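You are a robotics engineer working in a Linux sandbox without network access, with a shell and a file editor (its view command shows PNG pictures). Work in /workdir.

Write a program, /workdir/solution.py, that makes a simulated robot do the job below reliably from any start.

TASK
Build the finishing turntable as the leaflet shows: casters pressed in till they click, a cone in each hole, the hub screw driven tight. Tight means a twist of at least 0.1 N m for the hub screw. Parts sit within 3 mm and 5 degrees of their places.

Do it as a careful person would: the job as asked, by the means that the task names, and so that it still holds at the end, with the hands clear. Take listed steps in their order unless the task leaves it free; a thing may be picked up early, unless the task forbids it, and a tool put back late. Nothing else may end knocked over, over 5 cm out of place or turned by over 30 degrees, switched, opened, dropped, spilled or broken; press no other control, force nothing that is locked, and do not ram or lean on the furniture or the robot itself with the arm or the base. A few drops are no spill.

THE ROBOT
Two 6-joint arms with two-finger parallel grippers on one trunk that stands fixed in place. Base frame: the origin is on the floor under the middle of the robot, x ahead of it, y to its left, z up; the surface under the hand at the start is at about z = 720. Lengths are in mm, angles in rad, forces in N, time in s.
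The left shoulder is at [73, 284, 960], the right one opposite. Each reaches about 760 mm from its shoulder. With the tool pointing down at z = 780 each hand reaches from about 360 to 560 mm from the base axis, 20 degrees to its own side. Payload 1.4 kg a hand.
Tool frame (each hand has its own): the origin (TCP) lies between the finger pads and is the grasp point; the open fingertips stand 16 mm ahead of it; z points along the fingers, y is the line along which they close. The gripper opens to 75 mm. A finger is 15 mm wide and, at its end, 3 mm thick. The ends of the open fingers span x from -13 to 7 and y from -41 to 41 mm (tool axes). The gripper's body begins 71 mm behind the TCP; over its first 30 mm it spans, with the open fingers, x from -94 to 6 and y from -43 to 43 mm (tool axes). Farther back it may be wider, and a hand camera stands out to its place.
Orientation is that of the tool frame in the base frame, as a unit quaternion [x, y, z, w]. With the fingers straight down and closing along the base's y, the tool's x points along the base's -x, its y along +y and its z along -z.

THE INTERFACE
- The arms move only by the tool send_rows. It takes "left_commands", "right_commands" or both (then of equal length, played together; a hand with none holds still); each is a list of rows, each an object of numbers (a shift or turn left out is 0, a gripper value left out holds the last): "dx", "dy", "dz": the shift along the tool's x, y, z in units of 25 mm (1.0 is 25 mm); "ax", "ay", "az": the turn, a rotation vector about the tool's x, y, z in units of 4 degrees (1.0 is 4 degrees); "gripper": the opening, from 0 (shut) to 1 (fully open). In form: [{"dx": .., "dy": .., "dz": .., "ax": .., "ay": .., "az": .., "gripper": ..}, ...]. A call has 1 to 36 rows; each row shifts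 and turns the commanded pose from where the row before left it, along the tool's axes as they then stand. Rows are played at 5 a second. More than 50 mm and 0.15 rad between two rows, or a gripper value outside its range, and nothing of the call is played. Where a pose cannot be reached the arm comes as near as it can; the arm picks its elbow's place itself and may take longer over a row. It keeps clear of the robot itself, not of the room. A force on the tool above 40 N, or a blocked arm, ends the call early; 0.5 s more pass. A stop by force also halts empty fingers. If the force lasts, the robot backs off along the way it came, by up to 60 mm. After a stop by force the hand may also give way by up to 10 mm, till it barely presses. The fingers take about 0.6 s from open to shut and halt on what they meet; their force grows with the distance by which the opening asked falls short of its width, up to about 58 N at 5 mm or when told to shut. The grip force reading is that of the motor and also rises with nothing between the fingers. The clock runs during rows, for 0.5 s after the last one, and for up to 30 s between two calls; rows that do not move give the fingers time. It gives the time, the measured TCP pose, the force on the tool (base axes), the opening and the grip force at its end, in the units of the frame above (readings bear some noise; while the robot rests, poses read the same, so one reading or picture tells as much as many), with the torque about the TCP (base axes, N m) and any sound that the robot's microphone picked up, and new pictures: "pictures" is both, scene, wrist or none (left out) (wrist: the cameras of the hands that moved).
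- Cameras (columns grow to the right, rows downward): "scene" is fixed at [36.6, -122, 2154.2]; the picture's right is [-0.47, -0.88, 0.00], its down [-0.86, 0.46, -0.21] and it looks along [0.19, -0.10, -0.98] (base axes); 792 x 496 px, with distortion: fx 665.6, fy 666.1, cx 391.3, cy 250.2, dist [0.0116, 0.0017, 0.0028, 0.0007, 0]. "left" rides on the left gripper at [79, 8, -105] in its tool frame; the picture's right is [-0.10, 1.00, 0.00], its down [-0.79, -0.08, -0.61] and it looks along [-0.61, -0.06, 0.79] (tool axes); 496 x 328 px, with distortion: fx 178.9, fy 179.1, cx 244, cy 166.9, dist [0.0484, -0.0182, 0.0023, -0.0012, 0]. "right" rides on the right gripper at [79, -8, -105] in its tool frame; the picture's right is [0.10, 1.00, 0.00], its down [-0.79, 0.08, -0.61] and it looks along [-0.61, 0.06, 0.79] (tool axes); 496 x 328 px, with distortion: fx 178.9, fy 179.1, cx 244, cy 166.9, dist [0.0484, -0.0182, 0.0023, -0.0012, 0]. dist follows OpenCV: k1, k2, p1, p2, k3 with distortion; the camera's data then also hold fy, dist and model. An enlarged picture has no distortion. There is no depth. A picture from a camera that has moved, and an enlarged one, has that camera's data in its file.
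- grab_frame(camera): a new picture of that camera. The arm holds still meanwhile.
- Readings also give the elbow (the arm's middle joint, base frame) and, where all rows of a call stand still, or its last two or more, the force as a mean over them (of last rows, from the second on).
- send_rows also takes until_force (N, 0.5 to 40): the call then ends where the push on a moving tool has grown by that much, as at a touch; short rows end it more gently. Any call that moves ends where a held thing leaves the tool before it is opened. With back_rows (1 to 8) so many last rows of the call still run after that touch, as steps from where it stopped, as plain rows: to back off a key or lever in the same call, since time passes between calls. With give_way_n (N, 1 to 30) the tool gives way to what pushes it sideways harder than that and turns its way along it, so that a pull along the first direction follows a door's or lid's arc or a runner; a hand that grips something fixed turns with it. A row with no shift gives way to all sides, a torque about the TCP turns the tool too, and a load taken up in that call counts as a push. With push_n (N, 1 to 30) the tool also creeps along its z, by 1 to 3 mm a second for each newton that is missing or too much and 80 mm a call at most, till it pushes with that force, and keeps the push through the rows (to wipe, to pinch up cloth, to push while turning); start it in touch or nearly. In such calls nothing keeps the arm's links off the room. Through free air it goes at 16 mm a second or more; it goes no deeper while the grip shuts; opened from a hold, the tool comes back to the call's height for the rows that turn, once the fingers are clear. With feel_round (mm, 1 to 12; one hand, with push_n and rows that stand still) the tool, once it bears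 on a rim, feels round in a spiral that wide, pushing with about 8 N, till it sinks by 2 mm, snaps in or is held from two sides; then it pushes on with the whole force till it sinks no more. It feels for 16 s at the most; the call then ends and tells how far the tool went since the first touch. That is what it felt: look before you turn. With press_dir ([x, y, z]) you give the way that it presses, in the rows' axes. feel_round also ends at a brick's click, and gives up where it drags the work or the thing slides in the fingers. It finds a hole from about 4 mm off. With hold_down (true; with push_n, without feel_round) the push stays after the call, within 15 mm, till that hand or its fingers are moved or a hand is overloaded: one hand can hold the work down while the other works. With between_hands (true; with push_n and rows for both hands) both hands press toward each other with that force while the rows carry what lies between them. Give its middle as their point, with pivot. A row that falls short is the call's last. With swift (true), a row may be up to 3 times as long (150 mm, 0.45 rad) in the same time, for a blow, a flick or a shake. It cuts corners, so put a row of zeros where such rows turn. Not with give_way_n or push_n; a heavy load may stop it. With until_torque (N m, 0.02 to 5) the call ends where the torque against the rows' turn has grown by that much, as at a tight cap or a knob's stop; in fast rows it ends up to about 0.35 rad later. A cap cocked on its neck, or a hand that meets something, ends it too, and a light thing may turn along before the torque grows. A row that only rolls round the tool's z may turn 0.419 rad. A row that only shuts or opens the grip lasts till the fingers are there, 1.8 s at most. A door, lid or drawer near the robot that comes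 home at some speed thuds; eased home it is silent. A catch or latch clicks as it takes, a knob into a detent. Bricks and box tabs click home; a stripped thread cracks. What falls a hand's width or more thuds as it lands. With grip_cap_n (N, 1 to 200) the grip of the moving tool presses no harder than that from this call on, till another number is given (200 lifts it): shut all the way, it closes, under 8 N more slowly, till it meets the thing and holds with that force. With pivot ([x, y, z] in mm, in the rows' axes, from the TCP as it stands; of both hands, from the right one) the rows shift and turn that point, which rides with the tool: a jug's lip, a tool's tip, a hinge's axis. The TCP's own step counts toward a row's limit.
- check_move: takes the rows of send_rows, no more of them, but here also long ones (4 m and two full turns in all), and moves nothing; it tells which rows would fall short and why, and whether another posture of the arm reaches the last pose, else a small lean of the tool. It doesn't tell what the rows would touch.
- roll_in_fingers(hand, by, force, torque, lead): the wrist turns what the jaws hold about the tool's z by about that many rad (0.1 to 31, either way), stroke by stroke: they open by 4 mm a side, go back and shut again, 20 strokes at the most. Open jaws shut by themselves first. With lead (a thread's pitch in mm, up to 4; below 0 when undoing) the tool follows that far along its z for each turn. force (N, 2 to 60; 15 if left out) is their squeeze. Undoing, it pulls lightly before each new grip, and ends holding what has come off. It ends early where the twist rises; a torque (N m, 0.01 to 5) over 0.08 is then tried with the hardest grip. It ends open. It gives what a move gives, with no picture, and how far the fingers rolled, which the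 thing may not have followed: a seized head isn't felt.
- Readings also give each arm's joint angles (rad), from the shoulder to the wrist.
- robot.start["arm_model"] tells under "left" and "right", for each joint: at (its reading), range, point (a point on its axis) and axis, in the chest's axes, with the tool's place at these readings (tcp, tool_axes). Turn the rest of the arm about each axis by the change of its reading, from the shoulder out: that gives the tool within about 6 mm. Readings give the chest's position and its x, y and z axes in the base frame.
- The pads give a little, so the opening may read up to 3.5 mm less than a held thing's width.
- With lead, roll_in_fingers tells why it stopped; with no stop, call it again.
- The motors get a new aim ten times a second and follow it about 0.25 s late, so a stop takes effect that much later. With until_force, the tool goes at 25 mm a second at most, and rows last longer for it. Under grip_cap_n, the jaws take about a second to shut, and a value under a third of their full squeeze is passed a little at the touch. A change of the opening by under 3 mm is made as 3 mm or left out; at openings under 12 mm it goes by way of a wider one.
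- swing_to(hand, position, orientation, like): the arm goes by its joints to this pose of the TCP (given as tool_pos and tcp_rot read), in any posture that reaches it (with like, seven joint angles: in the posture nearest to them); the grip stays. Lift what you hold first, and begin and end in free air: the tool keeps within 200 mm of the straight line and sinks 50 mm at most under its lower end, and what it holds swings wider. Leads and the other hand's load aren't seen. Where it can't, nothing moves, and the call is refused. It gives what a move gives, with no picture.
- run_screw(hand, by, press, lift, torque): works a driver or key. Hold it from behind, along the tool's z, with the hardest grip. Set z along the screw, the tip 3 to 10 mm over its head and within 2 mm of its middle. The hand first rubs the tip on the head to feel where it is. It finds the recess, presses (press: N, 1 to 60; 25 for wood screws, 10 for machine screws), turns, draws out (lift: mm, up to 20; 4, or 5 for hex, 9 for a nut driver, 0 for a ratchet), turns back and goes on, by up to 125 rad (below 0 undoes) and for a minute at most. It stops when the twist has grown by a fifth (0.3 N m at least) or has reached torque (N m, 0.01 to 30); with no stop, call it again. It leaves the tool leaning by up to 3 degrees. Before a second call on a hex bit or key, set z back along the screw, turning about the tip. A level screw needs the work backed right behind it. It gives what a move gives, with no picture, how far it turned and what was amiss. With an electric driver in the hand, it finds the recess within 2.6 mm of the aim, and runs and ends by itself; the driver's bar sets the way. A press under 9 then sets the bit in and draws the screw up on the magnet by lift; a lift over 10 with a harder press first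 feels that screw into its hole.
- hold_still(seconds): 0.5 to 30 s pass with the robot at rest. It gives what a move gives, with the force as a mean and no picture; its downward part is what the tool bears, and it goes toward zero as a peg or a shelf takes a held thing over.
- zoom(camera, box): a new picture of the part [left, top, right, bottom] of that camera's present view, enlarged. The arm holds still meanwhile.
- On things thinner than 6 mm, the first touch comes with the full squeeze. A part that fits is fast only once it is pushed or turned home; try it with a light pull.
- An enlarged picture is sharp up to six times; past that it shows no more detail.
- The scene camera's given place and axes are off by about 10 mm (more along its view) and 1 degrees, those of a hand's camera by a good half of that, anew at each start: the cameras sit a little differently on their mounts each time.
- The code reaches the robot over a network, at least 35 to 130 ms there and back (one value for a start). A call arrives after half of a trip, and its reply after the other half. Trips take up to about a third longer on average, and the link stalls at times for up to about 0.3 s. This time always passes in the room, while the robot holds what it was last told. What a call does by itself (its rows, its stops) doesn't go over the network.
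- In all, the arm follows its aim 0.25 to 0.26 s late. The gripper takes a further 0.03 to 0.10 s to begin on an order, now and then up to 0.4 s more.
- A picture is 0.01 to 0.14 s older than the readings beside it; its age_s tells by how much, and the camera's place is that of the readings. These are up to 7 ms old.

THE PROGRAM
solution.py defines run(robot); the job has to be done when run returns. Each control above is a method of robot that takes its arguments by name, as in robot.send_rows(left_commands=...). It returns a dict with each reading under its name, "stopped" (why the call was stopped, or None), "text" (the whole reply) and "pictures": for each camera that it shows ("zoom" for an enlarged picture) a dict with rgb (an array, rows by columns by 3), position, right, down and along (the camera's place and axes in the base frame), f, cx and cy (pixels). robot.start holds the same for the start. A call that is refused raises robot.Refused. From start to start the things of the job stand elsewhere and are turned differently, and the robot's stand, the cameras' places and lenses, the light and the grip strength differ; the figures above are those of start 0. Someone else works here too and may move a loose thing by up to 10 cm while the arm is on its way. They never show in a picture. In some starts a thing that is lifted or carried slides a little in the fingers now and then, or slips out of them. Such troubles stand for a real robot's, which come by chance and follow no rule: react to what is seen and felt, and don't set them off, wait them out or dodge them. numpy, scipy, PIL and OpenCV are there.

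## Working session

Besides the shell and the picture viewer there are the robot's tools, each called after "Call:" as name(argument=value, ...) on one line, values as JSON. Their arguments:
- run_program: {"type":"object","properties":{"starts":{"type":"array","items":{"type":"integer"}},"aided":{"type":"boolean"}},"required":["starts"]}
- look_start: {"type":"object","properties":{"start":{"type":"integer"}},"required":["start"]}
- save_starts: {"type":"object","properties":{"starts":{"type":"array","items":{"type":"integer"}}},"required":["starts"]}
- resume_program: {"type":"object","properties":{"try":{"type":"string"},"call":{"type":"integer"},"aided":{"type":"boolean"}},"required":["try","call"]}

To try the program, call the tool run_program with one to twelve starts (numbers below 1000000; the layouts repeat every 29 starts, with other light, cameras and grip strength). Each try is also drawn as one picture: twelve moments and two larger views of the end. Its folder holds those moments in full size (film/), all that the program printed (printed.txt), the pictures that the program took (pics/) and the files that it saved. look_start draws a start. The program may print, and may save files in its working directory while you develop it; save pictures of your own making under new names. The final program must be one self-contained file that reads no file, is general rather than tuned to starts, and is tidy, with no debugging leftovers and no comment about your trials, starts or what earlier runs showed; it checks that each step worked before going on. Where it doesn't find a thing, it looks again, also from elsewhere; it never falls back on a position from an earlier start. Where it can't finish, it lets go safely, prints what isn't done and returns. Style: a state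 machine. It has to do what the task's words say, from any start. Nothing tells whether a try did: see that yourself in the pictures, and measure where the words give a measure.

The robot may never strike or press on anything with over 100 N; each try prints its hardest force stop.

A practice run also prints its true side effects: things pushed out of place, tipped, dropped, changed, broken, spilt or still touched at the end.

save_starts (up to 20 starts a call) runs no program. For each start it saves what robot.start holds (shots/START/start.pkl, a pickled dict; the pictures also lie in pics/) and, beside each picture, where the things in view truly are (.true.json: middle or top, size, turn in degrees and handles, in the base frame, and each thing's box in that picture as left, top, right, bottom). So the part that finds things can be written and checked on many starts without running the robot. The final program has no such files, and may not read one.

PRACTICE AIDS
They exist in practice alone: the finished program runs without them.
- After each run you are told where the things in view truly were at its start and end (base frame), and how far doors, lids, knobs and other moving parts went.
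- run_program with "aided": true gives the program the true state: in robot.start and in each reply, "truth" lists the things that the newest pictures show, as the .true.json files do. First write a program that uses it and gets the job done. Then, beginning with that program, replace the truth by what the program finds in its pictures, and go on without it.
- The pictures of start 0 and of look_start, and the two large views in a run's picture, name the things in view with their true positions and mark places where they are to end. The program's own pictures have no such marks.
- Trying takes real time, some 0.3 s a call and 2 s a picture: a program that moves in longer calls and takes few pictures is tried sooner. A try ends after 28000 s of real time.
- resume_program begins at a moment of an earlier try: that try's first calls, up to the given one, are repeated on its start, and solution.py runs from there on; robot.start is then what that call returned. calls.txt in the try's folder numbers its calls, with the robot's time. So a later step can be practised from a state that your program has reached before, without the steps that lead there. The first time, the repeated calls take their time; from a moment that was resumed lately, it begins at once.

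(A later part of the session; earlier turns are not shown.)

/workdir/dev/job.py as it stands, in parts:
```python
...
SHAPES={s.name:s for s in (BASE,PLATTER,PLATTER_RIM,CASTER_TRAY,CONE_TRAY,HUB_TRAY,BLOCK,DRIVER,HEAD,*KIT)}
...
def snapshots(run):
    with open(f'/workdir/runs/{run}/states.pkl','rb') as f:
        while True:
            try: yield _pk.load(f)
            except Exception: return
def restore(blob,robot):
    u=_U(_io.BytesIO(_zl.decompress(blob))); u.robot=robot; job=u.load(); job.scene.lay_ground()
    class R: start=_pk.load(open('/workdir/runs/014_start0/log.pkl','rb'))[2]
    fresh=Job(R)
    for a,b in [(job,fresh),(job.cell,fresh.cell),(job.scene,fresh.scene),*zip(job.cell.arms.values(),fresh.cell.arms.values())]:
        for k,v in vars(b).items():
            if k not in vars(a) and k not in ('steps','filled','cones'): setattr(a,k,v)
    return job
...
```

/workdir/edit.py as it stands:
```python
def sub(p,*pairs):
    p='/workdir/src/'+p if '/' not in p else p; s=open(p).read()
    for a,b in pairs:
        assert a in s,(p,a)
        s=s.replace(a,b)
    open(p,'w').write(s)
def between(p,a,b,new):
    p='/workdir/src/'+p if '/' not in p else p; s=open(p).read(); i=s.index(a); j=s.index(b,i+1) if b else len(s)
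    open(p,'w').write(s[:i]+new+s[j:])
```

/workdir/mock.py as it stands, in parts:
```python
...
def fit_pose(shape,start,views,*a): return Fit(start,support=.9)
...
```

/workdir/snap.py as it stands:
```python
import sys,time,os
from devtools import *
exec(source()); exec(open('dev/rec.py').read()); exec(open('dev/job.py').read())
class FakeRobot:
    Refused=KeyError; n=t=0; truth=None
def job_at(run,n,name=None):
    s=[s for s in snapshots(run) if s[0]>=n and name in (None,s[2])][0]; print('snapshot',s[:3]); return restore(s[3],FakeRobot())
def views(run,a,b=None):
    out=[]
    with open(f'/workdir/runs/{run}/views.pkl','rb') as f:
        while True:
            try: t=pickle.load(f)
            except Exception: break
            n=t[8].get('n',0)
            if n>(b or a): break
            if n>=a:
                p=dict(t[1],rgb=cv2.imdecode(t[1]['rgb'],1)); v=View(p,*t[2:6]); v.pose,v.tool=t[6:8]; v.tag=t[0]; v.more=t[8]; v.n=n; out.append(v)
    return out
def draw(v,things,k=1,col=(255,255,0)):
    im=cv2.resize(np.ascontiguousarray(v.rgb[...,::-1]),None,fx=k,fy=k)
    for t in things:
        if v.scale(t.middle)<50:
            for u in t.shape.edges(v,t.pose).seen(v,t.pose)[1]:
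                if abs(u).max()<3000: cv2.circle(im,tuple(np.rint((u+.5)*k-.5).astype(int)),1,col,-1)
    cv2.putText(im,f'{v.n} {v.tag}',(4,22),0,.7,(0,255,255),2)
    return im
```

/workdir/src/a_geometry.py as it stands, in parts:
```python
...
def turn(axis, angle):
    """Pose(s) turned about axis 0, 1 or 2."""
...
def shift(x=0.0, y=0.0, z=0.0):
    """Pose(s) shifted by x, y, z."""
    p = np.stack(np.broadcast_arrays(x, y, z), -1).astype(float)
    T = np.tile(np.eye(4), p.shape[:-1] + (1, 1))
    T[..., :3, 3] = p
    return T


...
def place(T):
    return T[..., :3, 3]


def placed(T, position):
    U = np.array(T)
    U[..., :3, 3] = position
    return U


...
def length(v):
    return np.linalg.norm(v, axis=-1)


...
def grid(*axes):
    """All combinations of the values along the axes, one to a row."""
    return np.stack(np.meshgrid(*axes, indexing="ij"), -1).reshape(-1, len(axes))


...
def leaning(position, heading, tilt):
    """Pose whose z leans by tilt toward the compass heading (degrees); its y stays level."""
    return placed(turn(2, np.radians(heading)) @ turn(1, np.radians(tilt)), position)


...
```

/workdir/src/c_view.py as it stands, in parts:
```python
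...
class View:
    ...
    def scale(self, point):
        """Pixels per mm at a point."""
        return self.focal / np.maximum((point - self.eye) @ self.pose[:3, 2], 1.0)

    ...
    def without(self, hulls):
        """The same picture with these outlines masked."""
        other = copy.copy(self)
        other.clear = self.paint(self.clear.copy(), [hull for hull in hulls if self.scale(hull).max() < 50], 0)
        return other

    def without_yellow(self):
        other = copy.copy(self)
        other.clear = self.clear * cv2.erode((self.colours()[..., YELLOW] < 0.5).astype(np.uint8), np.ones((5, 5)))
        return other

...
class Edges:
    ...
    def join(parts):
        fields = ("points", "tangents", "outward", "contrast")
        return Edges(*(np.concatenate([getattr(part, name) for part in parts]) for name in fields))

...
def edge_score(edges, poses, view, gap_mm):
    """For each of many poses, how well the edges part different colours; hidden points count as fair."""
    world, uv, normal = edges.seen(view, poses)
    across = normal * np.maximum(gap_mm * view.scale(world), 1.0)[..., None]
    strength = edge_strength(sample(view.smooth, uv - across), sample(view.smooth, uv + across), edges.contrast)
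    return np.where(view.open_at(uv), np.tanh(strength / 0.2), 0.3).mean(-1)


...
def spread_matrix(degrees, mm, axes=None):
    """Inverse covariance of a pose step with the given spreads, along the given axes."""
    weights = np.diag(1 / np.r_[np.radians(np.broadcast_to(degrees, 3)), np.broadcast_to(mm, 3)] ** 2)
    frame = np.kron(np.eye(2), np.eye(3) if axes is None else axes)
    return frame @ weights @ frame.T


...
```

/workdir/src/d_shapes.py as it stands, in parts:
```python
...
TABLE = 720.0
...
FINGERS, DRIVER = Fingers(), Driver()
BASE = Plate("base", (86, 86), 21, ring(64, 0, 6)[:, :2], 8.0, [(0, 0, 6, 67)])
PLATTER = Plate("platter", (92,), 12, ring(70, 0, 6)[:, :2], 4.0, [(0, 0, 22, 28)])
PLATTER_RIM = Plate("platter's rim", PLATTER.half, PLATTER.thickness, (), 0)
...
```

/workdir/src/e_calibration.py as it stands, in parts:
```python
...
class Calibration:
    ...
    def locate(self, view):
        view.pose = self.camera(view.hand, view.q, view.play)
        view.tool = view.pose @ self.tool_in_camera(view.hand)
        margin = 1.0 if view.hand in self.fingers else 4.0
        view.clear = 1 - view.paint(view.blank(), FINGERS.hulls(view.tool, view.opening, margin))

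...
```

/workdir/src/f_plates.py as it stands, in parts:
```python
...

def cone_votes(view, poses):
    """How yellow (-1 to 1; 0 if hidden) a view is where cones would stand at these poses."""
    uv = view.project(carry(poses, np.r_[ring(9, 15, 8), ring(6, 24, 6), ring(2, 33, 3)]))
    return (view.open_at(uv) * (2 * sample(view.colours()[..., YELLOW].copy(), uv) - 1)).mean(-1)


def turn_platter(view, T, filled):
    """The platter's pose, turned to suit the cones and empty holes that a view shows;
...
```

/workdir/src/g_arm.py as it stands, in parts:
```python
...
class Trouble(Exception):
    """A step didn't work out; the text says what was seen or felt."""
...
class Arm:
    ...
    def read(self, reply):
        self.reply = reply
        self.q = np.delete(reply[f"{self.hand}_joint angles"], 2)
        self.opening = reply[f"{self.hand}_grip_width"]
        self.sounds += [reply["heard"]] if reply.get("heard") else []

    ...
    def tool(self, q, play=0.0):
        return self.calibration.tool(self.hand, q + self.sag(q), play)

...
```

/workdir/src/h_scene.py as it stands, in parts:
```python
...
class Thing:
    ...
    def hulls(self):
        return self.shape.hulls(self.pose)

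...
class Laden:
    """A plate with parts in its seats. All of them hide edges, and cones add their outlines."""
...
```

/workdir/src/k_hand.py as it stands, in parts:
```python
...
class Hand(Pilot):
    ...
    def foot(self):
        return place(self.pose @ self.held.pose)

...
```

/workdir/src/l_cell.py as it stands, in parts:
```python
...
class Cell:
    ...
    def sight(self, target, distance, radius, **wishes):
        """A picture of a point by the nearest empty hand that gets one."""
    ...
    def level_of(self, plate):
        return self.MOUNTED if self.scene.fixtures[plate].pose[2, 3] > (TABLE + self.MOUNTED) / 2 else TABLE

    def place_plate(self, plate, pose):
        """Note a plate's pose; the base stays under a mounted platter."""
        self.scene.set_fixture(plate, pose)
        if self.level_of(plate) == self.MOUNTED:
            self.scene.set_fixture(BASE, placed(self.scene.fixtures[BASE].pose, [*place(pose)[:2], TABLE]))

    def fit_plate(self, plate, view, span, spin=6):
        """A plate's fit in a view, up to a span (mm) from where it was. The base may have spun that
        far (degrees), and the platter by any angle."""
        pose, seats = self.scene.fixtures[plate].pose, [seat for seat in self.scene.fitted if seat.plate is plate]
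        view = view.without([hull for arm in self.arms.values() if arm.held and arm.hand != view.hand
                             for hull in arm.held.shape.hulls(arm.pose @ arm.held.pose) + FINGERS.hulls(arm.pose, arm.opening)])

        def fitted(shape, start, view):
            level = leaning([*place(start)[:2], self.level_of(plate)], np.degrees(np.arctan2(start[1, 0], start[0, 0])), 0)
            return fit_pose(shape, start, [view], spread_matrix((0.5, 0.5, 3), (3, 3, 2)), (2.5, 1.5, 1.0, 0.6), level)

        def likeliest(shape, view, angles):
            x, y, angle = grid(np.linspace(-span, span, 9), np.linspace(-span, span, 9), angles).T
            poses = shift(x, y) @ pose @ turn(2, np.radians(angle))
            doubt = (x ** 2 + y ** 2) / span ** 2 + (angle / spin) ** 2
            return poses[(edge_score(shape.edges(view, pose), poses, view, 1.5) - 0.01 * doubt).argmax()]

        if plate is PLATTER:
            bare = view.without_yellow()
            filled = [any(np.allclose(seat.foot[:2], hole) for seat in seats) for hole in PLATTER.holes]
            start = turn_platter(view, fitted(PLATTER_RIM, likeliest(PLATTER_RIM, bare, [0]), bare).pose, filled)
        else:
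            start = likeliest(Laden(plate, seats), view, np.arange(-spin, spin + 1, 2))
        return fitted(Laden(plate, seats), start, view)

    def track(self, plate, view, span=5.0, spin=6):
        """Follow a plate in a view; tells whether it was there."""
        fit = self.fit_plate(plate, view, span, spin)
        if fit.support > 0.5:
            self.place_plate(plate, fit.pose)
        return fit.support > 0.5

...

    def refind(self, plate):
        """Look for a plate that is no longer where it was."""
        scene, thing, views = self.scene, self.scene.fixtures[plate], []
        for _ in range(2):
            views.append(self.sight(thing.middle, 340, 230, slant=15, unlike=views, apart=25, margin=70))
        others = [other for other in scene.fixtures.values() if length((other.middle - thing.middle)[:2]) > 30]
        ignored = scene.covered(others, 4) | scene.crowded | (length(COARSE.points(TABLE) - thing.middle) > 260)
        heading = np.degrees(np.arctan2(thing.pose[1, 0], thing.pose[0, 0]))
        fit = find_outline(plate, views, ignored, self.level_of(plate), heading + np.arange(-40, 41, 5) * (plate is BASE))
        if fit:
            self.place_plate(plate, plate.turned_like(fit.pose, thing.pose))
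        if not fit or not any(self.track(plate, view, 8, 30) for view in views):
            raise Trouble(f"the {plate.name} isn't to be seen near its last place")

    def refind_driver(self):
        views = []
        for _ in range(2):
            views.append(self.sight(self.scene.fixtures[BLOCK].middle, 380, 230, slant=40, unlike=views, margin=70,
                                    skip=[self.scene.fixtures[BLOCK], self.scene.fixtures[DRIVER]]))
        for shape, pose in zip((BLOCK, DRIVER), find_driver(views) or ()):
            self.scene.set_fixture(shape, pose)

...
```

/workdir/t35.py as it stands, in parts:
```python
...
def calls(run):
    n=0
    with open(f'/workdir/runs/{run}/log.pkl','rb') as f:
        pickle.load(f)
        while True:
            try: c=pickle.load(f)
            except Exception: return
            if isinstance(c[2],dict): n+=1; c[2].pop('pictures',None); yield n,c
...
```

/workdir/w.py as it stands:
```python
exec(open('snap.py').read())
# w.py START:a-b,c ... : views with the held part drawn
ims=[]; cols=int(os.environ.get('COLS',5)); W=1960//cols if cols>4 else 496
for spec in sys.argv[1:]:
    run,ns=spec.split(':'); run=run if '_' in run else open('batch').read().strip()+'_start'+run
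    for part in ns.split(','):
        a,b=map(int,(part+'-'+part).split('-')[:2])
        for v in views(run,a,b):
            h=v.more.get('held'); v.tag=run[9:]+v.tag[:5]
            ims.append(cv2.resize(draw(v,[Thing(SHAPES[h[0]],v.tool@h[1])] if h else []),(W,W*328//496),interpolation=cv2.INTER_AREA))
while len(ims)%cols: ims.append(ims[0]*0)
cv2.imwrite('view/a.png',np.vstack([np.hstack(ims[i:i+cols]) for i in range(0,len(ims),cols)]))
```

```bash
cd /workdir && python s.py '030*' | cut -c1-230
```

```text
== 030_start0
#0 0s cast16:
#62 101s cast16: E[r4 30/30] T C[r3 30/32] I,2,-0,-0,1,-2,-1,1 !caster didn't go into its seat! R C[r7 32/32] I,2,5,-2,0,2,-0,1 !caster didn't go into its seat! R C[r2 32/31] I,1,6 K"snap
  ok cast15r,8 cast14r,2,6
#325 467s cast13: E[r0 0/0] T C[r0 0/1] I,2,-2,1,0,7 K"snap
  ok cast12r,6
#440 620s cast11: E[r1 10/10] T C[r0 10/9] I,1,-2,1,6 K"snap
#503 706s slee10: E[r0 0/0] T C[r0 1/1] I,6 CH(T1.1 0.3 0.72)
  ok plat9r,6 cone8r,7 cone7r,8
#634 928s cone6: E[r0 0/0] T C[r0 0/1] I,6 CH REVIEWo.(F0.6 1.1 0.69).oo !cone doesn't sit in its place!
  ok E
#672 992s cone5: E[r0 0/0] T C[r1 0/2] I,2,-1,4 CH REVIEW(F0.2 1.0 0.70).(F0.4 1.3 0.67).oo !cone doesn't sit in its place! !cone doesn't sit in its place!
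  ok E
#728 1075s cone4: E[r13 TAB40 30/10] T C[r15 TAB40 30/10] SD
#753 1128s cone4: E[r1 15/15] T C[r1 15/15] I,-1,-1,1,-1,1,-0,-0 !cone didn't go into its seat! R C[r4 31/32] I,-0,0,-1,1,-0,-0,0 !cone didn't go into its seat! R C[r2 32/33] I,-0,-0,1,-0,1,-1,0 !cone didn't go into its seat! R C 
  ok ES
#987 1398s cone4: E[r7 23/15] T C[r2 24/16] I,-16,-2,-0,-0,0,-0,-0 !cone didn't go into its seat! R C[r2 37/33] I,2,-0,-0,0,-1,0,-0 !cone didn't go into its seat! R C[r4 35/34] C[r5 19/40] I,-16,-1,0,-0,0,1,0 !cone didn't go into 
END t 1714 calls 1241 cpu 150 mem 280
== 030_start2
#0 0s cast16:
  ok cast16r,1,6
#114 222s cast15: E[r4 30/30] T C[r2 29/29] I,1,-3,1,2,0,8 K"snap
#202 352s cast14: E[l1 15/15] T !fingers don't get round caster! R
#220 391s cast14: E[l7 30/30] T C[l6 30/30] I,2,-1,0,-1,-0,1,0 !caster didn't go into its seat! R C[l8 30/30] I,2,-1,1,-1,1,-1,1 !caster didn't go into its seat! R C[l10 32/30] I,1,0,-1,-0,1,0,0 !caster didn't go into its seat! R 
  ok cast14l,8
#515 795s cast13: E[r31 50/50] T C[r6 50/53] I,1,7 K"snap
  ok cast12l,7 cast11r,5
#652 1015s slee10: E[l9 30/60] T C[l6 31/55] I,7 C[l6 51/54] C[l6 17/54] I,8 C[l6 50/54] C[l6 17/54] I,-3,-1,-0 C SD
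#765 1206s slee10: E[l0 5/5] T C[l0 5/5] I,6 CH(F3.4 3.7 0.34) !sleeve doesn't sit in its place! E S !no camera gets a sight of [410. 91. 720.]! R
  ok S! S S S S S S S S S S S! S! S S! S S S S S S S S S S S S S S S S S S S S S
#1027 1542s slee10: S GIVE_UP FINISH !1 sleeve(s) not fitted; 1 platter(s) not fit!
END t 1557 calls 1028 cpu 207 mem 280
== 030_start6
#0 0s cast16:
#62 102s cast16: E[r8 30/30] T C[r3 30/32] I,2,0,-0,-0,-2,7 K"snap
  ok cast15r,8 cast14r,8 cast13r,2,7 cast12r,8 cast11r,6
#344 563s slee10: E[r4 30/30] T C[r2 30/31] I,9 CH(T0.8 0.3 0.75)
  ok plat9r,6 cone8r,-0,5
#457 762s cone7: E[r0 5/5] T C[r0 6/6] I,8 CH REVIEWoo.(F0.4 1.3 0.67)oo !cone doesn't sit in its place!
  ok E
#497 829s cone6: E[r0 0/0] T !right arm was stopped: stopped in row 8 (rig! R
#507 850s cone6: E !right arm was stopped: stopped in row 6 (rig! R
#511 855s cone6: E[r1 0/0] T C[r0 0/1] I,7 CH REVIEWo..(F0.6 1.3 0.68)oo !cone doesn't sit in its place!
  ok E
#551 924s cone5: E[r22 TAB115 0/0] T C[r26 TAB115 1/0] SD
#576 980s cone5: E[r20 TAB46 30/39] T C[r22 TAB46 30/39] SD
#601 1029s cone5: E[l3 3/35] T C[l10 3/34] I,5,6 CH REVIEWo.(F0.8 2.0 0.70)(F0.7 2.5 0.61)o(F0.1 0.7 0.73) !cone doesn't sit in its place! (x)
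  ok E
#655 1135s cone4: E[r0 0/0] T !right arm was stopped: stopped in row 8 (rig! R !right arm was stopped: stopped in row 5 (rig! R
#669 1160s cone4: E !right arm was stopped: stopped in row 6 (rig! R
#673 1165s cone4: E[r1 0/0] T C[r0 0/0] I,7 CH REVIEWo..(F0.3 1.1 0.67).(F0.6 2.9 0.65) !cone doesn't sit in its place! !cone doesn't sit in its place!
  ok E cone3r,6
#740 1274s wash2: REVIEW(F0.6 0.4 0.73)..(F0.4 1.0 0.62)(F1.7 1.8 0.65)(F0.8 1.6 0.65) !cone doesn't sit in its place! (x)
  ok E
#748 1294s wash2: E[r3 15/15] T C[r0 15/16] I,1,1,-1,3 CH(T0.8 0.2 0.78)
#807 1387s scre1: E[l33 TAB81 29/29] T C[l30 TAB81 29/29] SD
#831 1441s scre1: E[l10 26/55] T C[l6 25/55] I,6 CH(T2.5 0.9 0.38)
#872 1521s 0: FETCH_DRIVER SEAT_BIT !screw's head isn't to be seen!  (x)R SEAT_BIT GIVE_UP RETURN_DRIVER GIVE_UP FINISH !hub screw isn't tight!
END t 1850 calls 1031 cpu 157 mem 280
== 030_start7
#0 0s cast16:
  ok cast16r,8 cast15r,9
#170 294s cast14: E[r0 0/0] T C[r0 0/0] I,2,-1,1,-2,1,2,-0 !caster didn't go into its seat! R C[r1 1/0] I,8 K"snap
  ok cast13r,3,5 cast12r,6
#376 580s cast11: E[r3 25/25] T C[r15 TAB0 25/25] SD
  ok cast11r,9
#435 666s slee10: E[l4 30/30] T C[l2 29/29] I,16 CH(T0.9 0.2 0.72)
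#473 738s plat9: E[l4 30/30] T C[l3 29/30] I,-0 !left arm was stopped: stopped in row 3 (left! R C[l19 TAB0 29/30] SD
  ok plat9l,-0,18
#568 890s cone8: E[r1 10/10] T !fingers don't get round cone! R
#584 915s cone8: E[r1 0/0] T C[r1 1/0] I,9 CH REVIEWoooo(F0.4 0.7 0.71)o !cone doesn't sit in its place!
  ok E
#627 983s cone7: E[r1 10/10] T C[r0 10/10] I,2,-1,9 CH REVIEWoooo(F0.4 1.1 0.62)(F0.6 1.5 0.63) !cone doesn't sit in its place! !cone doesn't sit in its place!
  ok E
#690 1073s cone6: E[r7 40/40] T C[r13 TAB40 40/2] SD
#714 1118s cone6: E[r2 23/15] T C[r0 23/13] I,8 CH REVIEWooo(F0.3 0.9 0.70)(F1.0 2.0 0.61)(F1.1 1.6 0.59) !cone doesn't sit in its place! (x)
  ok E
#749 1175s cone5: E[r0 0/0] T C[r0 0/1] I,8 CH REVIEW(F3.2 2.8 0.57)oo(F0.3 1.8 0.69)(F0.7 1.6 0.63)(F0.7 1.4 0.62) !cone doesn't sit in its place! (x)
  ok E
#787 1238s cone4: E[r10 45/45] T C[r17 TAB46 45/1] SD
#812 1287s cone4: E[r3 18/20] T C[r1 19/17] I,6 CH REVIEW(F3.7 2.6 0.59)o(F1.7 2.8 0.62)(F0.1 0.7 0.72)(F0.5 0.9 0.64)(F2.0 2.0 0.61) !cone doesn't sit in its place! (x)
  ok E
#860 1383s cone3: E[r0 0/0] T C[r0 0/1] I,7 CH REVIEW(F0.3 0.3 0.60)(F0.3 0.5 0.70).(F0.6 0.3 0.70).(F0.5 0.5 0.63) !cone doesn't sit in its place! (x)
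  ok E
#894 1441s wash2: E[r1 0/0] T C[r0 1/1] !platter isn't to be seen near its last place! R C[r0 16/0 (x)] !platter isn't to be seen near its last place! R C[r0 17/0] !platter isn't to be seen near its last place! R C[r0 16/0] !platt
END t 1708 calls 1013 cpu 158 mem 280
== 030_start9
#0 0s cast16:
  ok cast16r,9 cast15r,6 cast14r,9
#186 315s cast13: E[r1 10/10] T C[r1 10/10] I,1,-1,-1,1,1,1,2 !caster didn't go into its seat! R C[r1 11/9] I,1,8 K"snap
  ok cast12r,8
#346 536s cast11: E[r7 32/40] T !right arm was stopped: stopped in row 6 (rig! R"thud, !caster has slipped out of right hand!
  ok S S! S S S S S S! S ES S S ES S S S S! S! S S S! S S S S S S S S S S! S S S S S S S S S S S! S ES
#639 961s cast11: E !no camera gets a sight of [893. 83. 731.]! R
#643 972s cast11: E !no camera gets a sight of [893. 83. 731.]! R !STOPPED age 26!
END t 972 calls 643 cpu 196 mem 281
== 030_start10
#0 0s cast16:
  ok cast16r,8 cast15r,8 cast14l,9 ES cast13r,7 cast12r,8 cast11r,7 S S ES S S S ES
#393 625s slee10: E[l8 36/50] T C[l6 36/53] I,9 C[l6 48/52] C[l6 18/53] I,11 CH(T0.9 0.3 0.59)
  ok plat9l,9
#499 823s cone8: E[r2 20/20] T C[r4 20/19] I,6 CH REVIEWoooo(F0.9 1.5 0.61)o !cone doesn't sit in its place!
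  ok E
#539 888s cone7: E[r8 40/40] T C[r3 39/39] I,7 CH REVIEWooo.(F0.2 0.9 0.60)o !cone doesn't sit in its place!
  ok E
#583 952s cone6: E[r3 27/25] T C[r2 27/26] I,5 CH REVIEWooo(F0.7 3.7 0.58)(F0.1 0.9 0.58)(F0.6 2.0 0.58) !cone doesn't sit in its place! (x)
  ok E
#620 1007s cone5: E[l4 30/30] T C[l2 30/31] I,6 CH REVIEWoo(F0.7 1.8 0.63)(F0.7 3.1 0.61)(F0.6 1.7 0.60)(F0.8 4.7 0.58) !cone doesn't sit in its place! (x)
  ok E
#669 1094s cone4: E[r0 0/0] T C[r0 0/1] I,-2,6 CH REVIEW(F1.6 3.1 0.62)o..(F1.1 2.0 0.56)(F3.3 2.5 0.53) !cone doesn't sit in its place! (x)
  ok E
#723 1174s cone3: E[r0 0/0] T C[r0 0/1] !right arm was stopped: stopped in row 7 (rig! R !cone has slipped out of right hand!
  ok S
#749 1211s cone3: E[r0 0/0] T C[r0 0/1] I,6 CH REVIEW !platter isn't to be seen near its last place! R
#785 1264s wash2: REVIEW !platter isn't to be seen near its last place! R
#796 1278s wash2: REVIEW !platter isn't to be seen near its last place! R
#805 1290s wash2: E[r2 10/10] T C[r0 10/9] I,-0,4 CH(T0.9 2.7 0.51)
#856 1370s scre1: E[l30 TAB81 29/29] T C[l29 TAB81 28/26] SD
#880 1425s scre1: E[r11 41/40] T C[r4 42/39] !platter isn't to be seen near its last place! R C[r5 19/39] !platter isn't to be seen near its last place! R C[r8 19/38] !platter isn't to be seen near its last place! R C[r10 19/38] !
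END t 1681 calls 974 cpu 164 mem 280
== 030_start11
#0 0s cast16:
  ok cast16r,2,-1,7 cast15r,8 cast14l,9 cast13l,9 cast12l,7 cast11r,8
#342 607s slee10: E[l2 15/15] T C[l1 15/15] I,6 CH(T1.1 0.4 0.72)
  ok plat9l,12
#413 720s cone8: E[r5 25/25] T C[r4 24/25] I,0,7 CH REVIEWooo(F0.4 0.8 0.69)oo !cone doesn't sit in its place!
  ok E
#463 805s cone7: E[r5 25/25] T C[r3 25/25] I,7 CH REVIEWooo(F0.2 0.4 0.68)o(F0.9 0.4 0.73) !cone doesn't sit in its place! !cone doesn't sit in its place!
  ok E
#504 887s cone7: E[l2 20/20] T C[l2 20/19] I,7 CH REVIEWo(F0.4 0.7 0.70)o(F0.3 0.5 0.70)o(F0.3 1.0 0.75) !cone doesn't sit in its place! !cone doesn't sit in its place!
  ok E
#541 962s cone6: E[l3 25/25] T C[l2 25/26] I,6 CH REVIEW(F0.2 0.3 0.73)(F0.2 0.7 0.67)o(F0.3 0.6 0.69)o(F0.5 1.1 0.74) !cone doesn't sit in its place! (x)
  ok E
#579 1035s cone5: E[l0 5/5] T C[l0 5/5] I,8 CH REVIEW(F0.2 0.8 0.69)(F1.8 1.2 0.63)o(F0.6 0.8 0.64).. !cone doesn't sit in its place! !cone doesn't sit in its place!
  ok E
#619 1095s cone4: E[l0 0/0] T C[l0 1/0] I C[l0 0/1] I,2,1,-1,0,8 CH REVIEW(F0.1 0.5 0.72)(F0.5 1.8 0.60)(F2.2 1.7 0.54)(F2.1 2.3 0.58).. !cone doesn't sit in its place! (x)
  ok E S! S S S S S S S S
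#756 1265s wash2: E[l23 TAB90 27/20] T C[l26 TAB90 27/17] SD
#778 1325s wash2: E[l9 40/50] T C[l5 40/50] !platter isn't to be seen near its last place! R C[l5 19/49] !platter isn't to be seen near its last place! R C[l5 19/49] I,-0,2,1,2,2,-1,0,0 !washer didn't go into its seat! R C[l6 49/5
  ok ES
#938 1574s scre1: E[r25 TAB81 1/1] T C[r27 TAB81 1/1] SD
#962 1629s scre1: E[l12 21/60] T C[l8 21/60] I,7 CH(T0.5 1.0 0.69)
#1006 1705s 0: FETCH_DRIVER SEAT_BIT DRIVE !STOPPED age 54!
END t 2047 calls 1161 cpu 208 mem 280
== 030_start13
#0 0s cast16:
  ok cast16l,1,0,7 cast15r,-0,8 cast14r,1,-1,9 cast13l,9 cast12l,2,6 cast11l,8
#372 628s slee10: E[l0 5/5] T C[l0 4/4] I,9 CH(T1.2 0.1 0.63)
  ok plat9l,1,1,6
#454 752s cone8: E[r7 40/40] T C[r8 40/40] I,1,-1,5 CH REVIEWoo(F0.2 0.6 0.71)ooo !cone doesn't sit in its place!
  ok E
#516 850s cone7: E[r6 20/20] T C[r4 19/21] I,6 CH REVIEW(F0.4 0.4 0.69)o(F0.2 0.6 0.72)ooo !cone doesn't sit in its place! !cone doesn't sit in its place!
  ok E
#565 943s cone6: E[r6 35/35] T C[r6 34/33] I,-0,-0,-0,1,1,-0,0 !cone didn't go into its seat! R C[r9 34/32] I,0,-0,-1,1,-0,-0,0 !cone didn't go into its seat! R C[r3 33/32] I,-0,1,0,1,-1,1,-0 !cone didn't go into its seat! R C SD
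  ok ES
#816 1260s cone6: E[l2 20/20] T C[l1 20/20] I,6 CH REVIEW(F0.1 0.1 0.73)(F0.2 0.8 0.71)(F0.2 0.8 0.67)ooo !cone doesn't sit in its place! (x)
  ok E
#849 1315s cone6: E[l2 20/20] T C[l1 20/20] I,6 CH REVIEW(F0.7 0.1 0.72)(F0.2 0.4 0.71)(F0.4 0.5 0.69)ooo !cone doesn't sit in its place! (x)
  ok E
#894 1377s cone5: E[l0 0/0] T C[l1 0/1] I,6 CH REVIEW(F0.6 0.5 0.72)(F0.2 0.4 0.67)(F0.6 0.5 0.68)oo. !cone doesn't sit in its place! (x)
  ok E
#938 1454s cone4: E[l24 TAB115 23/20] T C[l26 TAB115 24/19] SD
#969 1520s cone4: E[l20 TAB46 35/34] T C[l22 TAB46 35/33] SD
  ok ES
#1005 1587s cone4: E[l25 TAB46 30/39] T !fingers don't get round cone! R
  ok ES ES ES ES ES ES ES S! S S S S
#1123 1761s cone4: E[l2 18/20] T C[l1 18/20] I,7 CH REVIEW(F0.6 0.7 0.73)(F0.1 0.5 0.69)(F0.4 0.8 0.68)o(F0.4 0.9 0.69)(F0.1 0.3 0.72) !cone doesn't sit in its place! (x)
  ok E E S S
#1179 1850s cone3: !STOPPED age 46!
END t 1850 calls 1179 cpu 188 mem 281
== 030_start19
#0 0s cast16:
  ok cast16r,1,-0,6 cast15r,5 cast14r,1,6
#206 322s cast13: E[r1 15/15] T C[r1 14/14] I,1,-1,-1,1,0,8 K"snap
  ok cast12r,8 ES
#346 516s cast11: E[none] !no hand can move caster at [ 711. -563. 733.! R
#351 526s cast11: E[none] !no hand can move caster at [ 711. -562. 732.! R
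#355 530s cast11: E[none] !no hand can move caster at [ 712. -561. 733.! R
#359 534s cast11: E[none] !no hand can move caster at [ 712. -561. 733.! R
#363 538s cast11: E[none] !no hand can move caster at [ 710. -561. 732.! R
#368 542s cast11: E[none] !no hand can move caster at [ 712. -563. 733.! R
  ok S S S S S S S S S S S S S S S S S ES S! S ES S S S S S S S S S S S S S S S S S S S S S S S
#663 871s cast11: S GIVE_UP FINISH !1 caster(s) not fitted; 1 sleeve(s) not fitt!
END t 879 calls 665 cpu 181 mem 280
== 030_start21
#0 0s cast16:
#61 103s cast16: E[r2 20/20] T !caster isn't under hand! R
  ok cast16r,6 cast15r,9 cast14r,1,7 cast13r,1,-1,9 cast12r,2,7 ES cast11r,7 ES
#369 626s slee10: E[l10 35/55] T !fingers don't get round sleeve! R
#387 665s slee10: E[l12 40/50] T !fingers don't get round sleeve! R
  ok ES ES ES S S S S S ES ES ES S ES S S S S S S S S S S S S S! S S S S S S ES S S S S S S S! S! S S S ES S S S
#739 1153s slee10: S GIVE_UP FINISH !1 sleeve(s) not fitted; 1 platter(s) not fit!
END t 1161 calls 740 cpu 238 mem 281
== 030_start25
#0 0s cast16:
  ok cast16r,2,-0,7 cast15r,8 cast14r,6 cast13r,0,7 cast12r,8 cast11r,6
#337 544s slee10: E[r0 0/0] T C[r0 1/0] I,11 CH(T0.8 0.3 0.73)
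  ok plat9r,5
#399 659s cone8: E[r8 40/40] T C[r4 42/40] I,6 CH REVIEW(F0.6 0.8 0.65)ooooo !cone doesn't sit in its place!
  ok E
#439 725s cone7: E[r0 0/0] T C[r0 0/1] I,6 CH REVIEW(F0.4 1.7 0.63)oooo(F0.2 1.6 0.67) !cone doesn't sit in its place! !cone doesn't sit in its place!
  ok E
#475 786s cone6: E[r0 0/0] T C[r0 1/0] I,8 CH REVIEW(F0.9 3.9 0.58)(F1.5 1.5 0.59)ooo(F0.2 1.7 0.65) !cone doesn't sit in its place! (x)
  ok E
#515 853s cone5: E[r0 5/5] T C[r0 5/5] I,7 CH REVIEW(F0.6 4.5 0.56)(F1.2 2.6 0.60)oo(F0.4 0.9 0.72)(F0.5 1.5 0.65) !cone doesn't sit in its place! (x)
  ok E
#551 916s cone4: E[r0 5/5] T C[r0 5/5] I,6 CH REVIEW(F0.7 4.2 0.57)(F1.4 1.5 0.59)(F0.7 0.5 0.58)o(F0.5 0.7 0.74)(F0.5 1.7 0.66) !cone doesn't sit in its place! (x)
  ok E
#582 969s cone3: E[r7 25/40] T C[r4 25/40] I,1,5 CH REVIEW !platter had moved! R
#626 1045s wash2: REVIEW.(F1.1 1.4 0.61)(F0.6 2.9 0.66)(F0.2 0.5 0.71)(F1.0 0.3 0.70)(F0.4 0.3 0.64) !cone doesn't sit in its place! (x)
  ok E
#635 1066s wash2: E[r47 TAB95 45/40] T C[r35 TAB95 45/40] SD
  ok ES ES
#684 1178s wash2: E[r11 30/60] T C[r7 29/58] I C[r11 57/57] I C[r16 58/57] I C SD
#728 1252s wash2: E[r8 0/1] T C[r0 0/2] I,1 C[r0 0/1] I,0,3 CH !platter isn't to be seen near its last place! R (x) !STOPPED age 40!
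END t 1633 calls 891 cpu 172 mem 281
```

```bash
cd /workdir && cat t34.py; cat l.py; python l.py 7 894 960 | cut -c1-150 | head -50
```

```text
exec(open('snap.py').read())
# re-fit the platter in the wide views of a stretch, and show the poorest
out=[]
for spec in sys.argv[1:]:
    run,a,b=spec.split(':'); run='030_start'+run; S=list(snapshots(run)); last=None; sup=[]
    for v in views(run,int(a),int(b)):
        if v.tag not in('INSERT','CHECK','CARRY','REVIEW','SEAT_BIT'): continue
        s=[s for s in S if s[0]<v.n][-1]
        if last!=s[0]: job=restore(s[3],FakeRobot()); last=s[0]
        sc=job.scene; P=sc.fixtures[PLATTER]
        if v.scale(P.middle)*200>v.size[0]*1.2: continue
        job.cell.calibration.locate(v)
        for arm in job.cell.arms.values(): arm.held=None
        if v.more.get('held'): v=v.without(SHAPES[v.more['held'][0]].hulls(v.tool@v.more['held'][1]))
        f=job.cell.fit_plate(PLATTER,v,8); n=[x for x in sc.fitted if x.plate is PLATTER]; sup.append(f.support)
        if f.support<.55: v.tag+=' %s %.2f n%d'%(run[9:],f.support,len(n)); out.append(cv2.resize(draw(v,[type('T',(),dict(shape=Laden(PLATTER,n),pose=f.pose,middle=place(f.pose)))]),(496,328)))
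    print(run,len(sup),np.percentile(sup,[0,10,25,50]).round(2))
ims=out[::max(1,len(out)//12)][:12]; print(len(out))
while len(ims)%4: ims.append(ims[0]*0)
cv2.imwrite('view/a.png',np.vstack([np.hstack(ims[i:i+4]) for i in range(0,len(ims),4)]))
import sys,re
run,a,b=sys.argv[1],int(sys.argv[2]),int(sys.argv[3]); run=run if '_' in run else open('/workdir/batch').read().strip()+'_start'+run
n=0; out=''
for l in open(f'/workdir/runs/{run}/out.txt'):
    m=re.search(r'#(\d+)',l); n=int(m[1]) if m else n
    if a<=n<=b:
        l=re.sub(' +',' ',l.rstrip()).replace(' plate ',' ').replace('-0.0','0').replace('0.0 ','0 ').replace(' cpu',' c'); l=re.sub(r'sight \S+ ','',l)
        out+=('\n' if not l.startswith(' ') or out.rstrip('0123456789').rsplit(';',1)[-1].startswith(' peck') else ';')+l[:200]
print(out)

#894 1441s c142 CHOOSE washer 2
#894 1441s c142 EXAMINE washer 2; found 0s washer(311 11 725)t0 a1.22 T(330 12 724)t0; plan 1s right cost 1.1 seat(470 -139 782) t0 slant 0/0 open 48.
#897 1453s c146 TAKE washer 2; reloc (1.4 3.6 -1.3); reloc (-0.8 -0.8 -0.4); steer 5 (-0.9 -0.5 -6.2) -> (1.3 0.2 -1.1) J3 1.45; grip 33.0
#910 1482s c147 CARRY washer 2; held 0.83 (-2.4 0.1 11.0) lean 0.8 -0.3 h 6.5 w 33.0; plan 0s right cost 0.1 seat(470 -139 782) t0 slant 1/1 open 33.0
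CARRY: the platter isn't to be seen near its last place
#920 1504s c149 RECOVER washer 2
#922 1507s c149 CARRY washer 2; held 0.81 (-2.6 0.1 11.0) lean 0.3 -0.2 h 6.9 w 33.0; plan 0s right cost 0.1 seat(466 -99 783) t0 slant 16/0 open 33.0
CARRY: the platter isn't to be seen near its last place
#934 1534s c150 RECOVER washer 2
#936 1536s c150 CARRY washer 2; held 0.81 (-2.6 0.1 11.0) lean 0.3 -0.1 h 7.0 w 33.0; plan 0s right cost 0.3 seat(474 -76 783) t0 slant 16/0 open 33.0
CARRY: the platter isn't to be seen near its last place
#948 1564s c151 RECOVER washer 2
#950 1567s c151 CARRY washer 2; held 0.81 (-2.6 0.1 11.0) lean 0.3 0 h 6.9 w 33.0; plan 0s right cost 0.4 seat(473 -66 783) t0 slant 16/0 open 33.0; p
```

```bash
cd /workdir && python t34.py 7:860:960 10:749:974 25:582:891 11:756:940 2>&1 | tail -8
```

```text
030_start7 20 [0.   0.   0.11 0.27]
030_start10 46 [0.   0.   0.18 0.27]
030_start25 56 [0.08 0.11 0.2  0.6 ]
030_start11 27 [0.   0.48 0.66 0.68]
66
```

View /workdir/view/a.png

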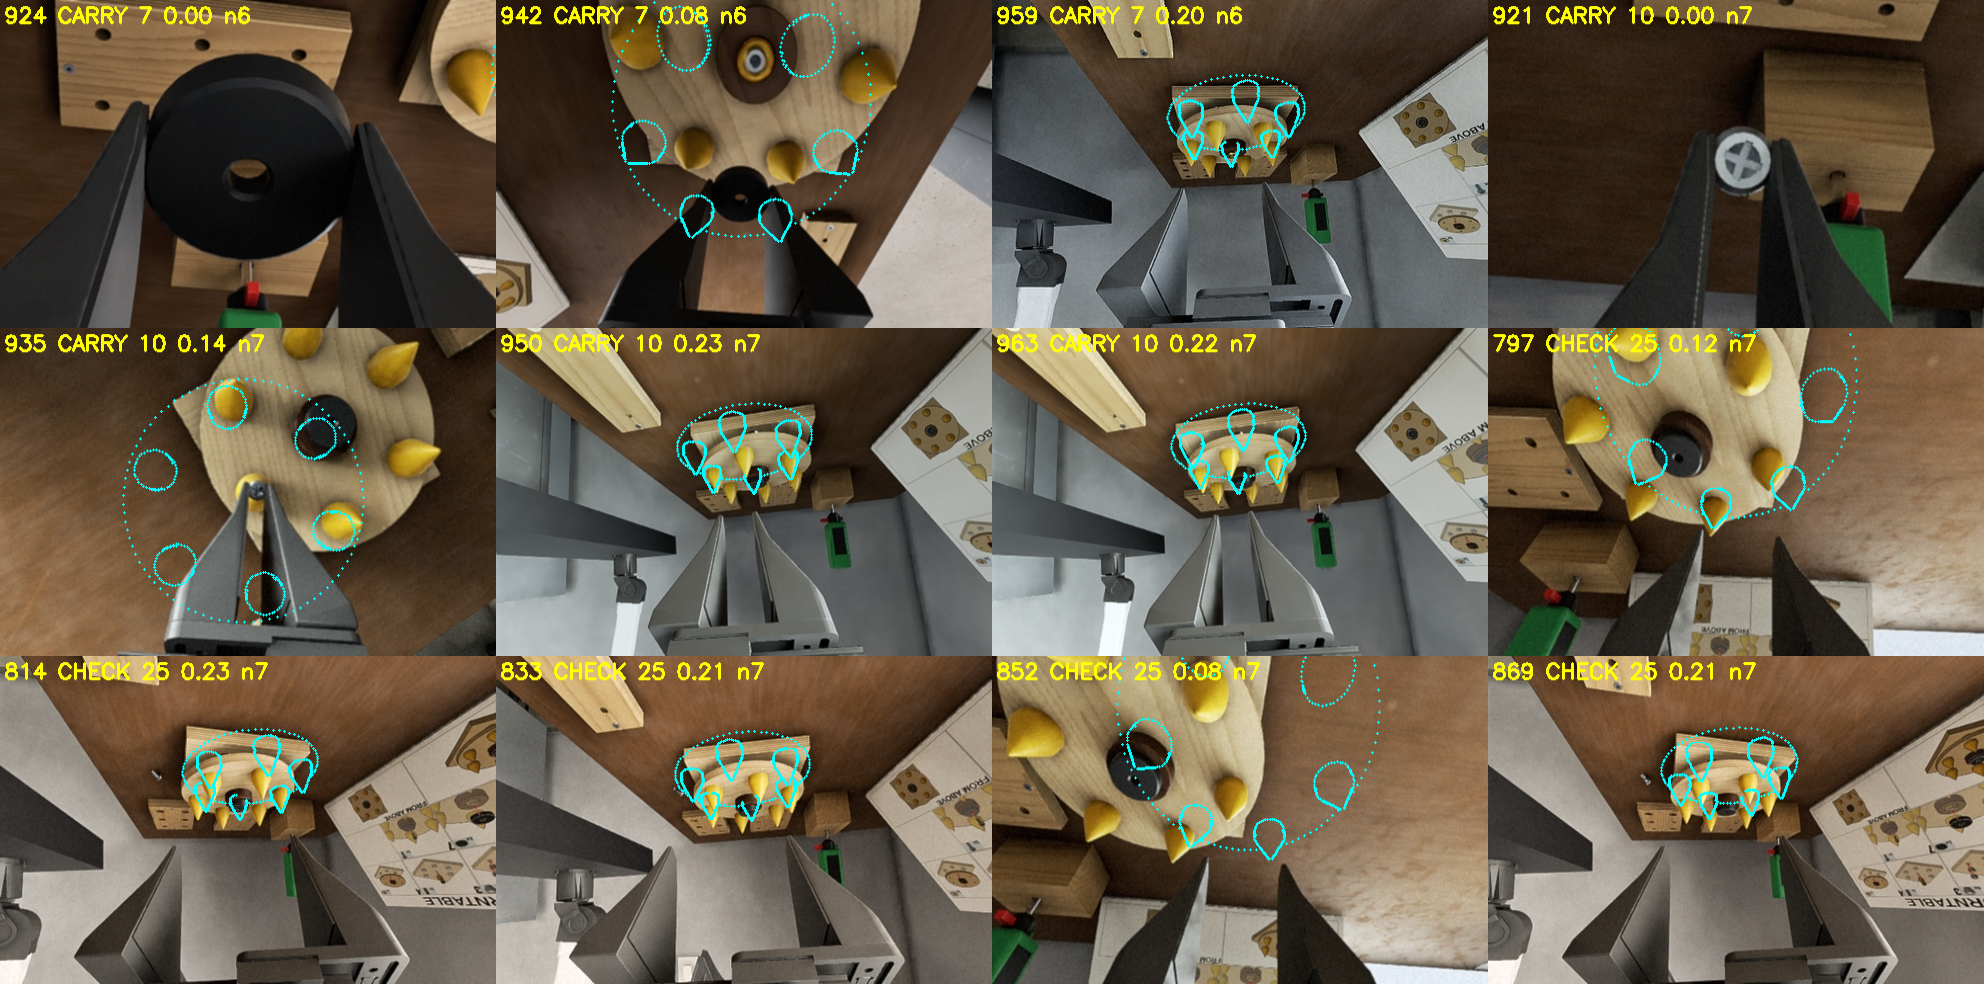

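```bash
cd /workdir && cat edit.py && python - <<'E'
from edit import *
between('src/l_cell.py','    def fit_plate(','    def track(','''    def fit_plate(self, plate, view, span, spin=6, pose=None):
        """A plate's fit in a view, up to a span (mm) from a pose or from where it was. The base may have spun that
        far (degrees), and the platter by any angle."""
        pose = self.scene.fixtures[plate].pose if pose is None else pose
        seats = [seat for seat in self.scene.fitted if seat.plate is plate]
        view = view.without([hull for arm in self.arms.values() if arm.held and arm.hand != view.hand
                             for hull in arm.held.shape.hulls(arm.pose @ arm.held.pose) + FINGERS.hulls(arm.pose, arm.opening)])

        def fitted(shape, start, view):
            level = leaning([*place(start)[:2], self.level_of(plate)], np.degrees(np.arctan2(start[1, 0], start[0, 0])), 0)
            return fit_pose(shape, start, [view], spread_matrix((0.5, 0.5, 3), (3, 3, 2)), (2.5, 1.5, 1.0, 0.6), level)

        if plate is PLATTER:
            bare = view.without_yellow()
            filled = [any(np.allclose(seat.foot[:2], hole) for seat in seats) for hole in PLATTER.holes]
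            start = turn_platter(view, fitted(PLATTER_RIM, next(likely_poses(PLATTER_RIM, bare, pose, span, 0)), bare).pose, filled)
        else:
            start = next(likely_poses(Laden(plate, seats), view, pose, span, spin))
        return fitted(Laden(plate, seats), start, view)

''')
between('src/l_cell.py','    def refind(','    def refind_driver','''    def search_plate(self, plate, view):
        """A plate's best fit in a view, however far it has been moved."""
        shape, spin = (PLATTER_RIM, 0) if plate is PLATTER else (plate, 36)
        starts = islice(likely_poses(shape, view, self.scene.fixtures[plate].pose, 130, spin, 22), 5)
        return max((self.fit_plate(plate, view, 6, 6, start) for start in starts), key=lambda fit: fit.support * min(fit.in_sight, 0.6))

    def refind(self, plate):
        """Look for a plate that is no longer where it was."""
        views = []
        for _ in range(3):
            views.append(self.sight(self.scene.fixtures[plate].middle, 330, 230, slant=15, unlike=views, apart=25, margin=50))
            fit = self.search_plate(plate, views[-1])
            if fit.support > 0.5 and fit.in_sight > 0.4:
                return self.place_plate(plate, fit.pose)
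        raise Trouble(f"the {plate.name} isn't to be seen near its last place")

''')
sub('src/f_plates.py',('''def cone_votes(''','''def likely_poses(shape, view, pose, span, spin, steps=4):
    """Distinct level poses, the likeliest first, that lie up to so many steps, a span (mm) and a spin (degrees) from a pose."""
    across = np.linspace(-span, span, 2 * steps + 1)
    gap = max(0.6 * span / steps, 1.5)
    x, y, angle = grid(across, across, np.linspace(-spin, spin, 2 * int(spin / (1.3 * gap)) + 1)).T
    poses, edges = shift(x, y) @ pose @ turn(2, np.radians(angle)), shape.edges(view, pose)
    merit = np.concatenate([edge_score(edges, some, view, gap) for some in np.array_split(poses, len(poses) // 1000 + 1)])
    merit -= 0.01 * ((x ** 2 + y ** 2) / span ** 2 + (angle / max(spin, 1)) ** 2)
    while merit.max() > -1:
        best = merit.argmax()
        yield poses[best]
        merit[(np.hypot(x - x[best], y - y[best]) < 4 * gap) & (abs(angle - angle[best]) < 3 * gap)] = -1


def cone_votes('''))
E
cat > t36.py <<'E'
exec(open('snap.py').read())
from t35 import calls
# search_plate from a displaced start on wide views; compare with the (offset-corrected) truth
rng=np.random.default_rng(0); ims=[]
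for spec in sys.argv[1:]:
    run,a,b,step=spec.split(':'); run='030_start'+run; S=list(snapshots(run)); C=dict(calls(run)); res=[]
    V=[v for v in views(run,int(a),int(b)) if v.tag in('CHECK','CARRY','REVIEW','SEAT_BIT','CLICK')]
    j0=restore(S[0][3],FakeRobot()); t0=next(t for n in C for t in C[n][2].get('truth') or [] if t['name']=='turntable base'); off=place(j0.scene.fixtures[BASE].pose)[:2]-t0['centre'][:2]
    for v in V[::int(step)]:
        s=[s for s in S if s[0]<v.n][-1]; job=restore(s[3],FakeRobot()); sc=job.scene
        plate=PLATTER if job.cell.level_of(PLATTER)>TABLE else BASE
        T=[t for t in C[v.n][2].get('truth') or [] if t['name']=='turntable '+plate.name]
        if not T: continue
        P=sc.fixtures[plate]; true=T[0]['centre'][:2]+off; P.pose=placed(P.pose,[*true,P.pose[2,3]])
        if v.scale(P.middle)*200>v.size[0]*0.9: continue
        job.cell.calibration.locate(v)
        for arm in job.cell.arms.values(): arm.held=None
        if v.more.get('held'): v=v.without(SHAPES[v.more['held'][0]].hulls(v.tool@v.more['held'][1]))
        d=rng.uniform(-70,70,2); P.pose=shift(*d)@P.pose@turn(2,rng.uniform(-.3,.3)); t=time.process_time()
        f=job.cell.search_plate(plate,v); e=length(place(f.pose)[:2]-true); res.append('%s%d:%.0f/%.2f/%.2f'%(plate.name[0],v.n,e,f.support,f.in_sight))
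        if f.support<.5 or e>12:
            n=[x for x in sc.fitted if x.plate is plate]; v.tag+=' %s %.2f e%.0f'%(run[9:],f.support,e); ims.append(cv2.resize(draw(v,[type('T',(),dict(shape=Laden(plate,n),pose=f.pose,middle=place(f.pose)))]),(496,328)))
    print(run,'%.1fs'%(time.process_time()-t),' '.join(res))
print(len(ims)); ims=ims[::max(1,len(ims)//12)][:12]
while len(ims)%4: ims.append(ims[0]*0)
if ims: cv2.imwrite('view/a.png',np.vstack([np.hstack(ims[i:i+4]) for i in range(0,len(ims),4)]))
E
python t36.py 7:860:960:2 10:749:974:4 25:582:891:5 11:756:940:2 2:100:800:5 0:100:700:7
```

```text
def sub(p,*pairs):
    p='/workdir/src/'+p if '/' not in p else p; s=open(p).read()
    for a,b in pairs:
        assert a in s,(p,a)
        s=s.replace(a,b)
    open(p,'w').write(s)
def between(p,a,b,new):
    p='/workdir/src/'+p if '/' not in p else p; s=open(p).read(); i=s.index(a); j=s.index(b,i+1) if b else len(s)
    open(p,'w').write(s[:i]+new+s[j:])
030_start7 0.6s p886:0/0.67/0.70 p890:2/0.77/0.98 p914:0/0.69/0.75 p920:1/0.86/1.00 p927:0/0.67/0.80 p934:1/0.86/1.00 p942:1/0.68/0.59 p948:1/0.87/1.00 p955:1/0.75/0.68
030_start10 0.6s p780:0/0.65/1.00 p794:0/0.65/1.00 p855:1/0.53/0.95 p901:1/0.70/0.78 p912:1/0.74/0.85 p923:1/0.74/0.49 p935:1/0.76/0.87 p947:1/0.77/0.85 p958:0/0.75/0.38 p969:1/0.73/0.86
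030_start25 0.6s p622:1/0.71/1.00 p718:2/0.62/0.97 p762:1/0.67/0.83 p800:1/0.62/1.00 p819:2/0.74/0.89 p836:1/0.79/1.00 p855:1/0.41/1.00 p874:1/0.63/0.92 p891:2/0.80/1.00
030_start11 0.8s p799:1/0.75/0.90 p804:2/0.69/1.00 p810:1/0.75/0.91 p815:2/0.71/1.00 p821:2/0.75/0.90 p897:1/0.75/0.94
030_start2 2.2s b105:1/0.79/0.68 b238:1/0.88/0.78 b537:1/0.95/0.68 b700:2/0.99/0.38 b728:7/0.85/0.19 b798:4/0.59/0.72
030_start0 0.4s b274:1/0.92/0.73 b518:0/0.98/0.78 p574:1/0.90/0.97
1
```

```bash
cd /workdir && grep -n "plate platter" runs/030_start7/out.txt | awk '$4<0.55' | head -4; for s in 10 25 11; do echo $s; grep -n "plate platter" runs/030_start$s/out.txt | awk '$4<0.55' | head -7; done; python w.py 7:914-916 10:778-781 25:760-764 11:782-785
```

```text
519:    plate platter 0.53 sight 0.64 (-1.2 0.3 -1.7 -0.5) #880
553:    plate platter 0.33 sight 0.77 (-3.6 1.2 1.9 -0.9) #914
554:    plate platter 0.21 sight 1.00 (-7.9 -4.0 -2.5 -2.4) #920
555:    plate platter 0.15 sight 1.00 (-4.5 5.2 -7.7 0.1) #920
10
392:    plate platter 0.54 sight 0.98 (-0.3 -0.8 0.7 0.7) #714
447:    plate platter 0.44 sight 0.98 (-1.0 0.4 1.0 0.7) #778
448:    plate platter 0.50 sight 1.00 (0.4 0.3 -0.7 -0.9) #783
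449:    plate platter 0.25 sight 1.00 (-5.0 -0.2 0.1 0.2) #783
454:    plate platter 0.27 sight 0.98 (-2.2 0.1 1.3 -0.2) #788
455:    plate platter 0.28 sight 1.00 (-2.1 -0.1 0.0 0.0) #794
456:    plate platter 0.45 sight 1.00 (1.9 -0.0 -0.5 0.1) #794
25
404:    plate platter 0.31 sight 0.98 (-1.7 -0.3 2.4 0.1) #620
465:    plate platter 0.30 sight 0.94 (9.6 0.3 -1.0 0.4) #709
472:    plate platter 0.48 sight 0.94 (-1.4 -0.4 -0.5 0.2) #715
479:    plate platter 0.42 sight 0.90 (-3.0 -0.9 0.1 0.8) #721
504:    plate platter 0.46 sight 0.93 (-0.8 0.6 0.1 -0.0) #759
521:    plate platter 0.28 sight 0.95 (2.4 -0.8 -0.5 0.4) #786
522:    plate platter 0.22 sight 1.00 (7.2 7.1 -5.8 0.8) #792
11
387:    plate platter 0.41 sight 0.50 (-2.7 1.7 -1.6 0.1) #639
492:    plate platter 0.47 sight 0.92 (-0.3 -0.1 -1.6 1.8) #799
498:    plate platter 0.45 sight 0.91 (1.1 0.3 -2.7 1.3) #810
555:    plate platter 0.22 sight 0.85 (-7.4 0.2 0.5 -1.0) #908
593:    plate platter 0.53 sight 0.90 (-0.4 1.6 -0.3 1.5) #985
```

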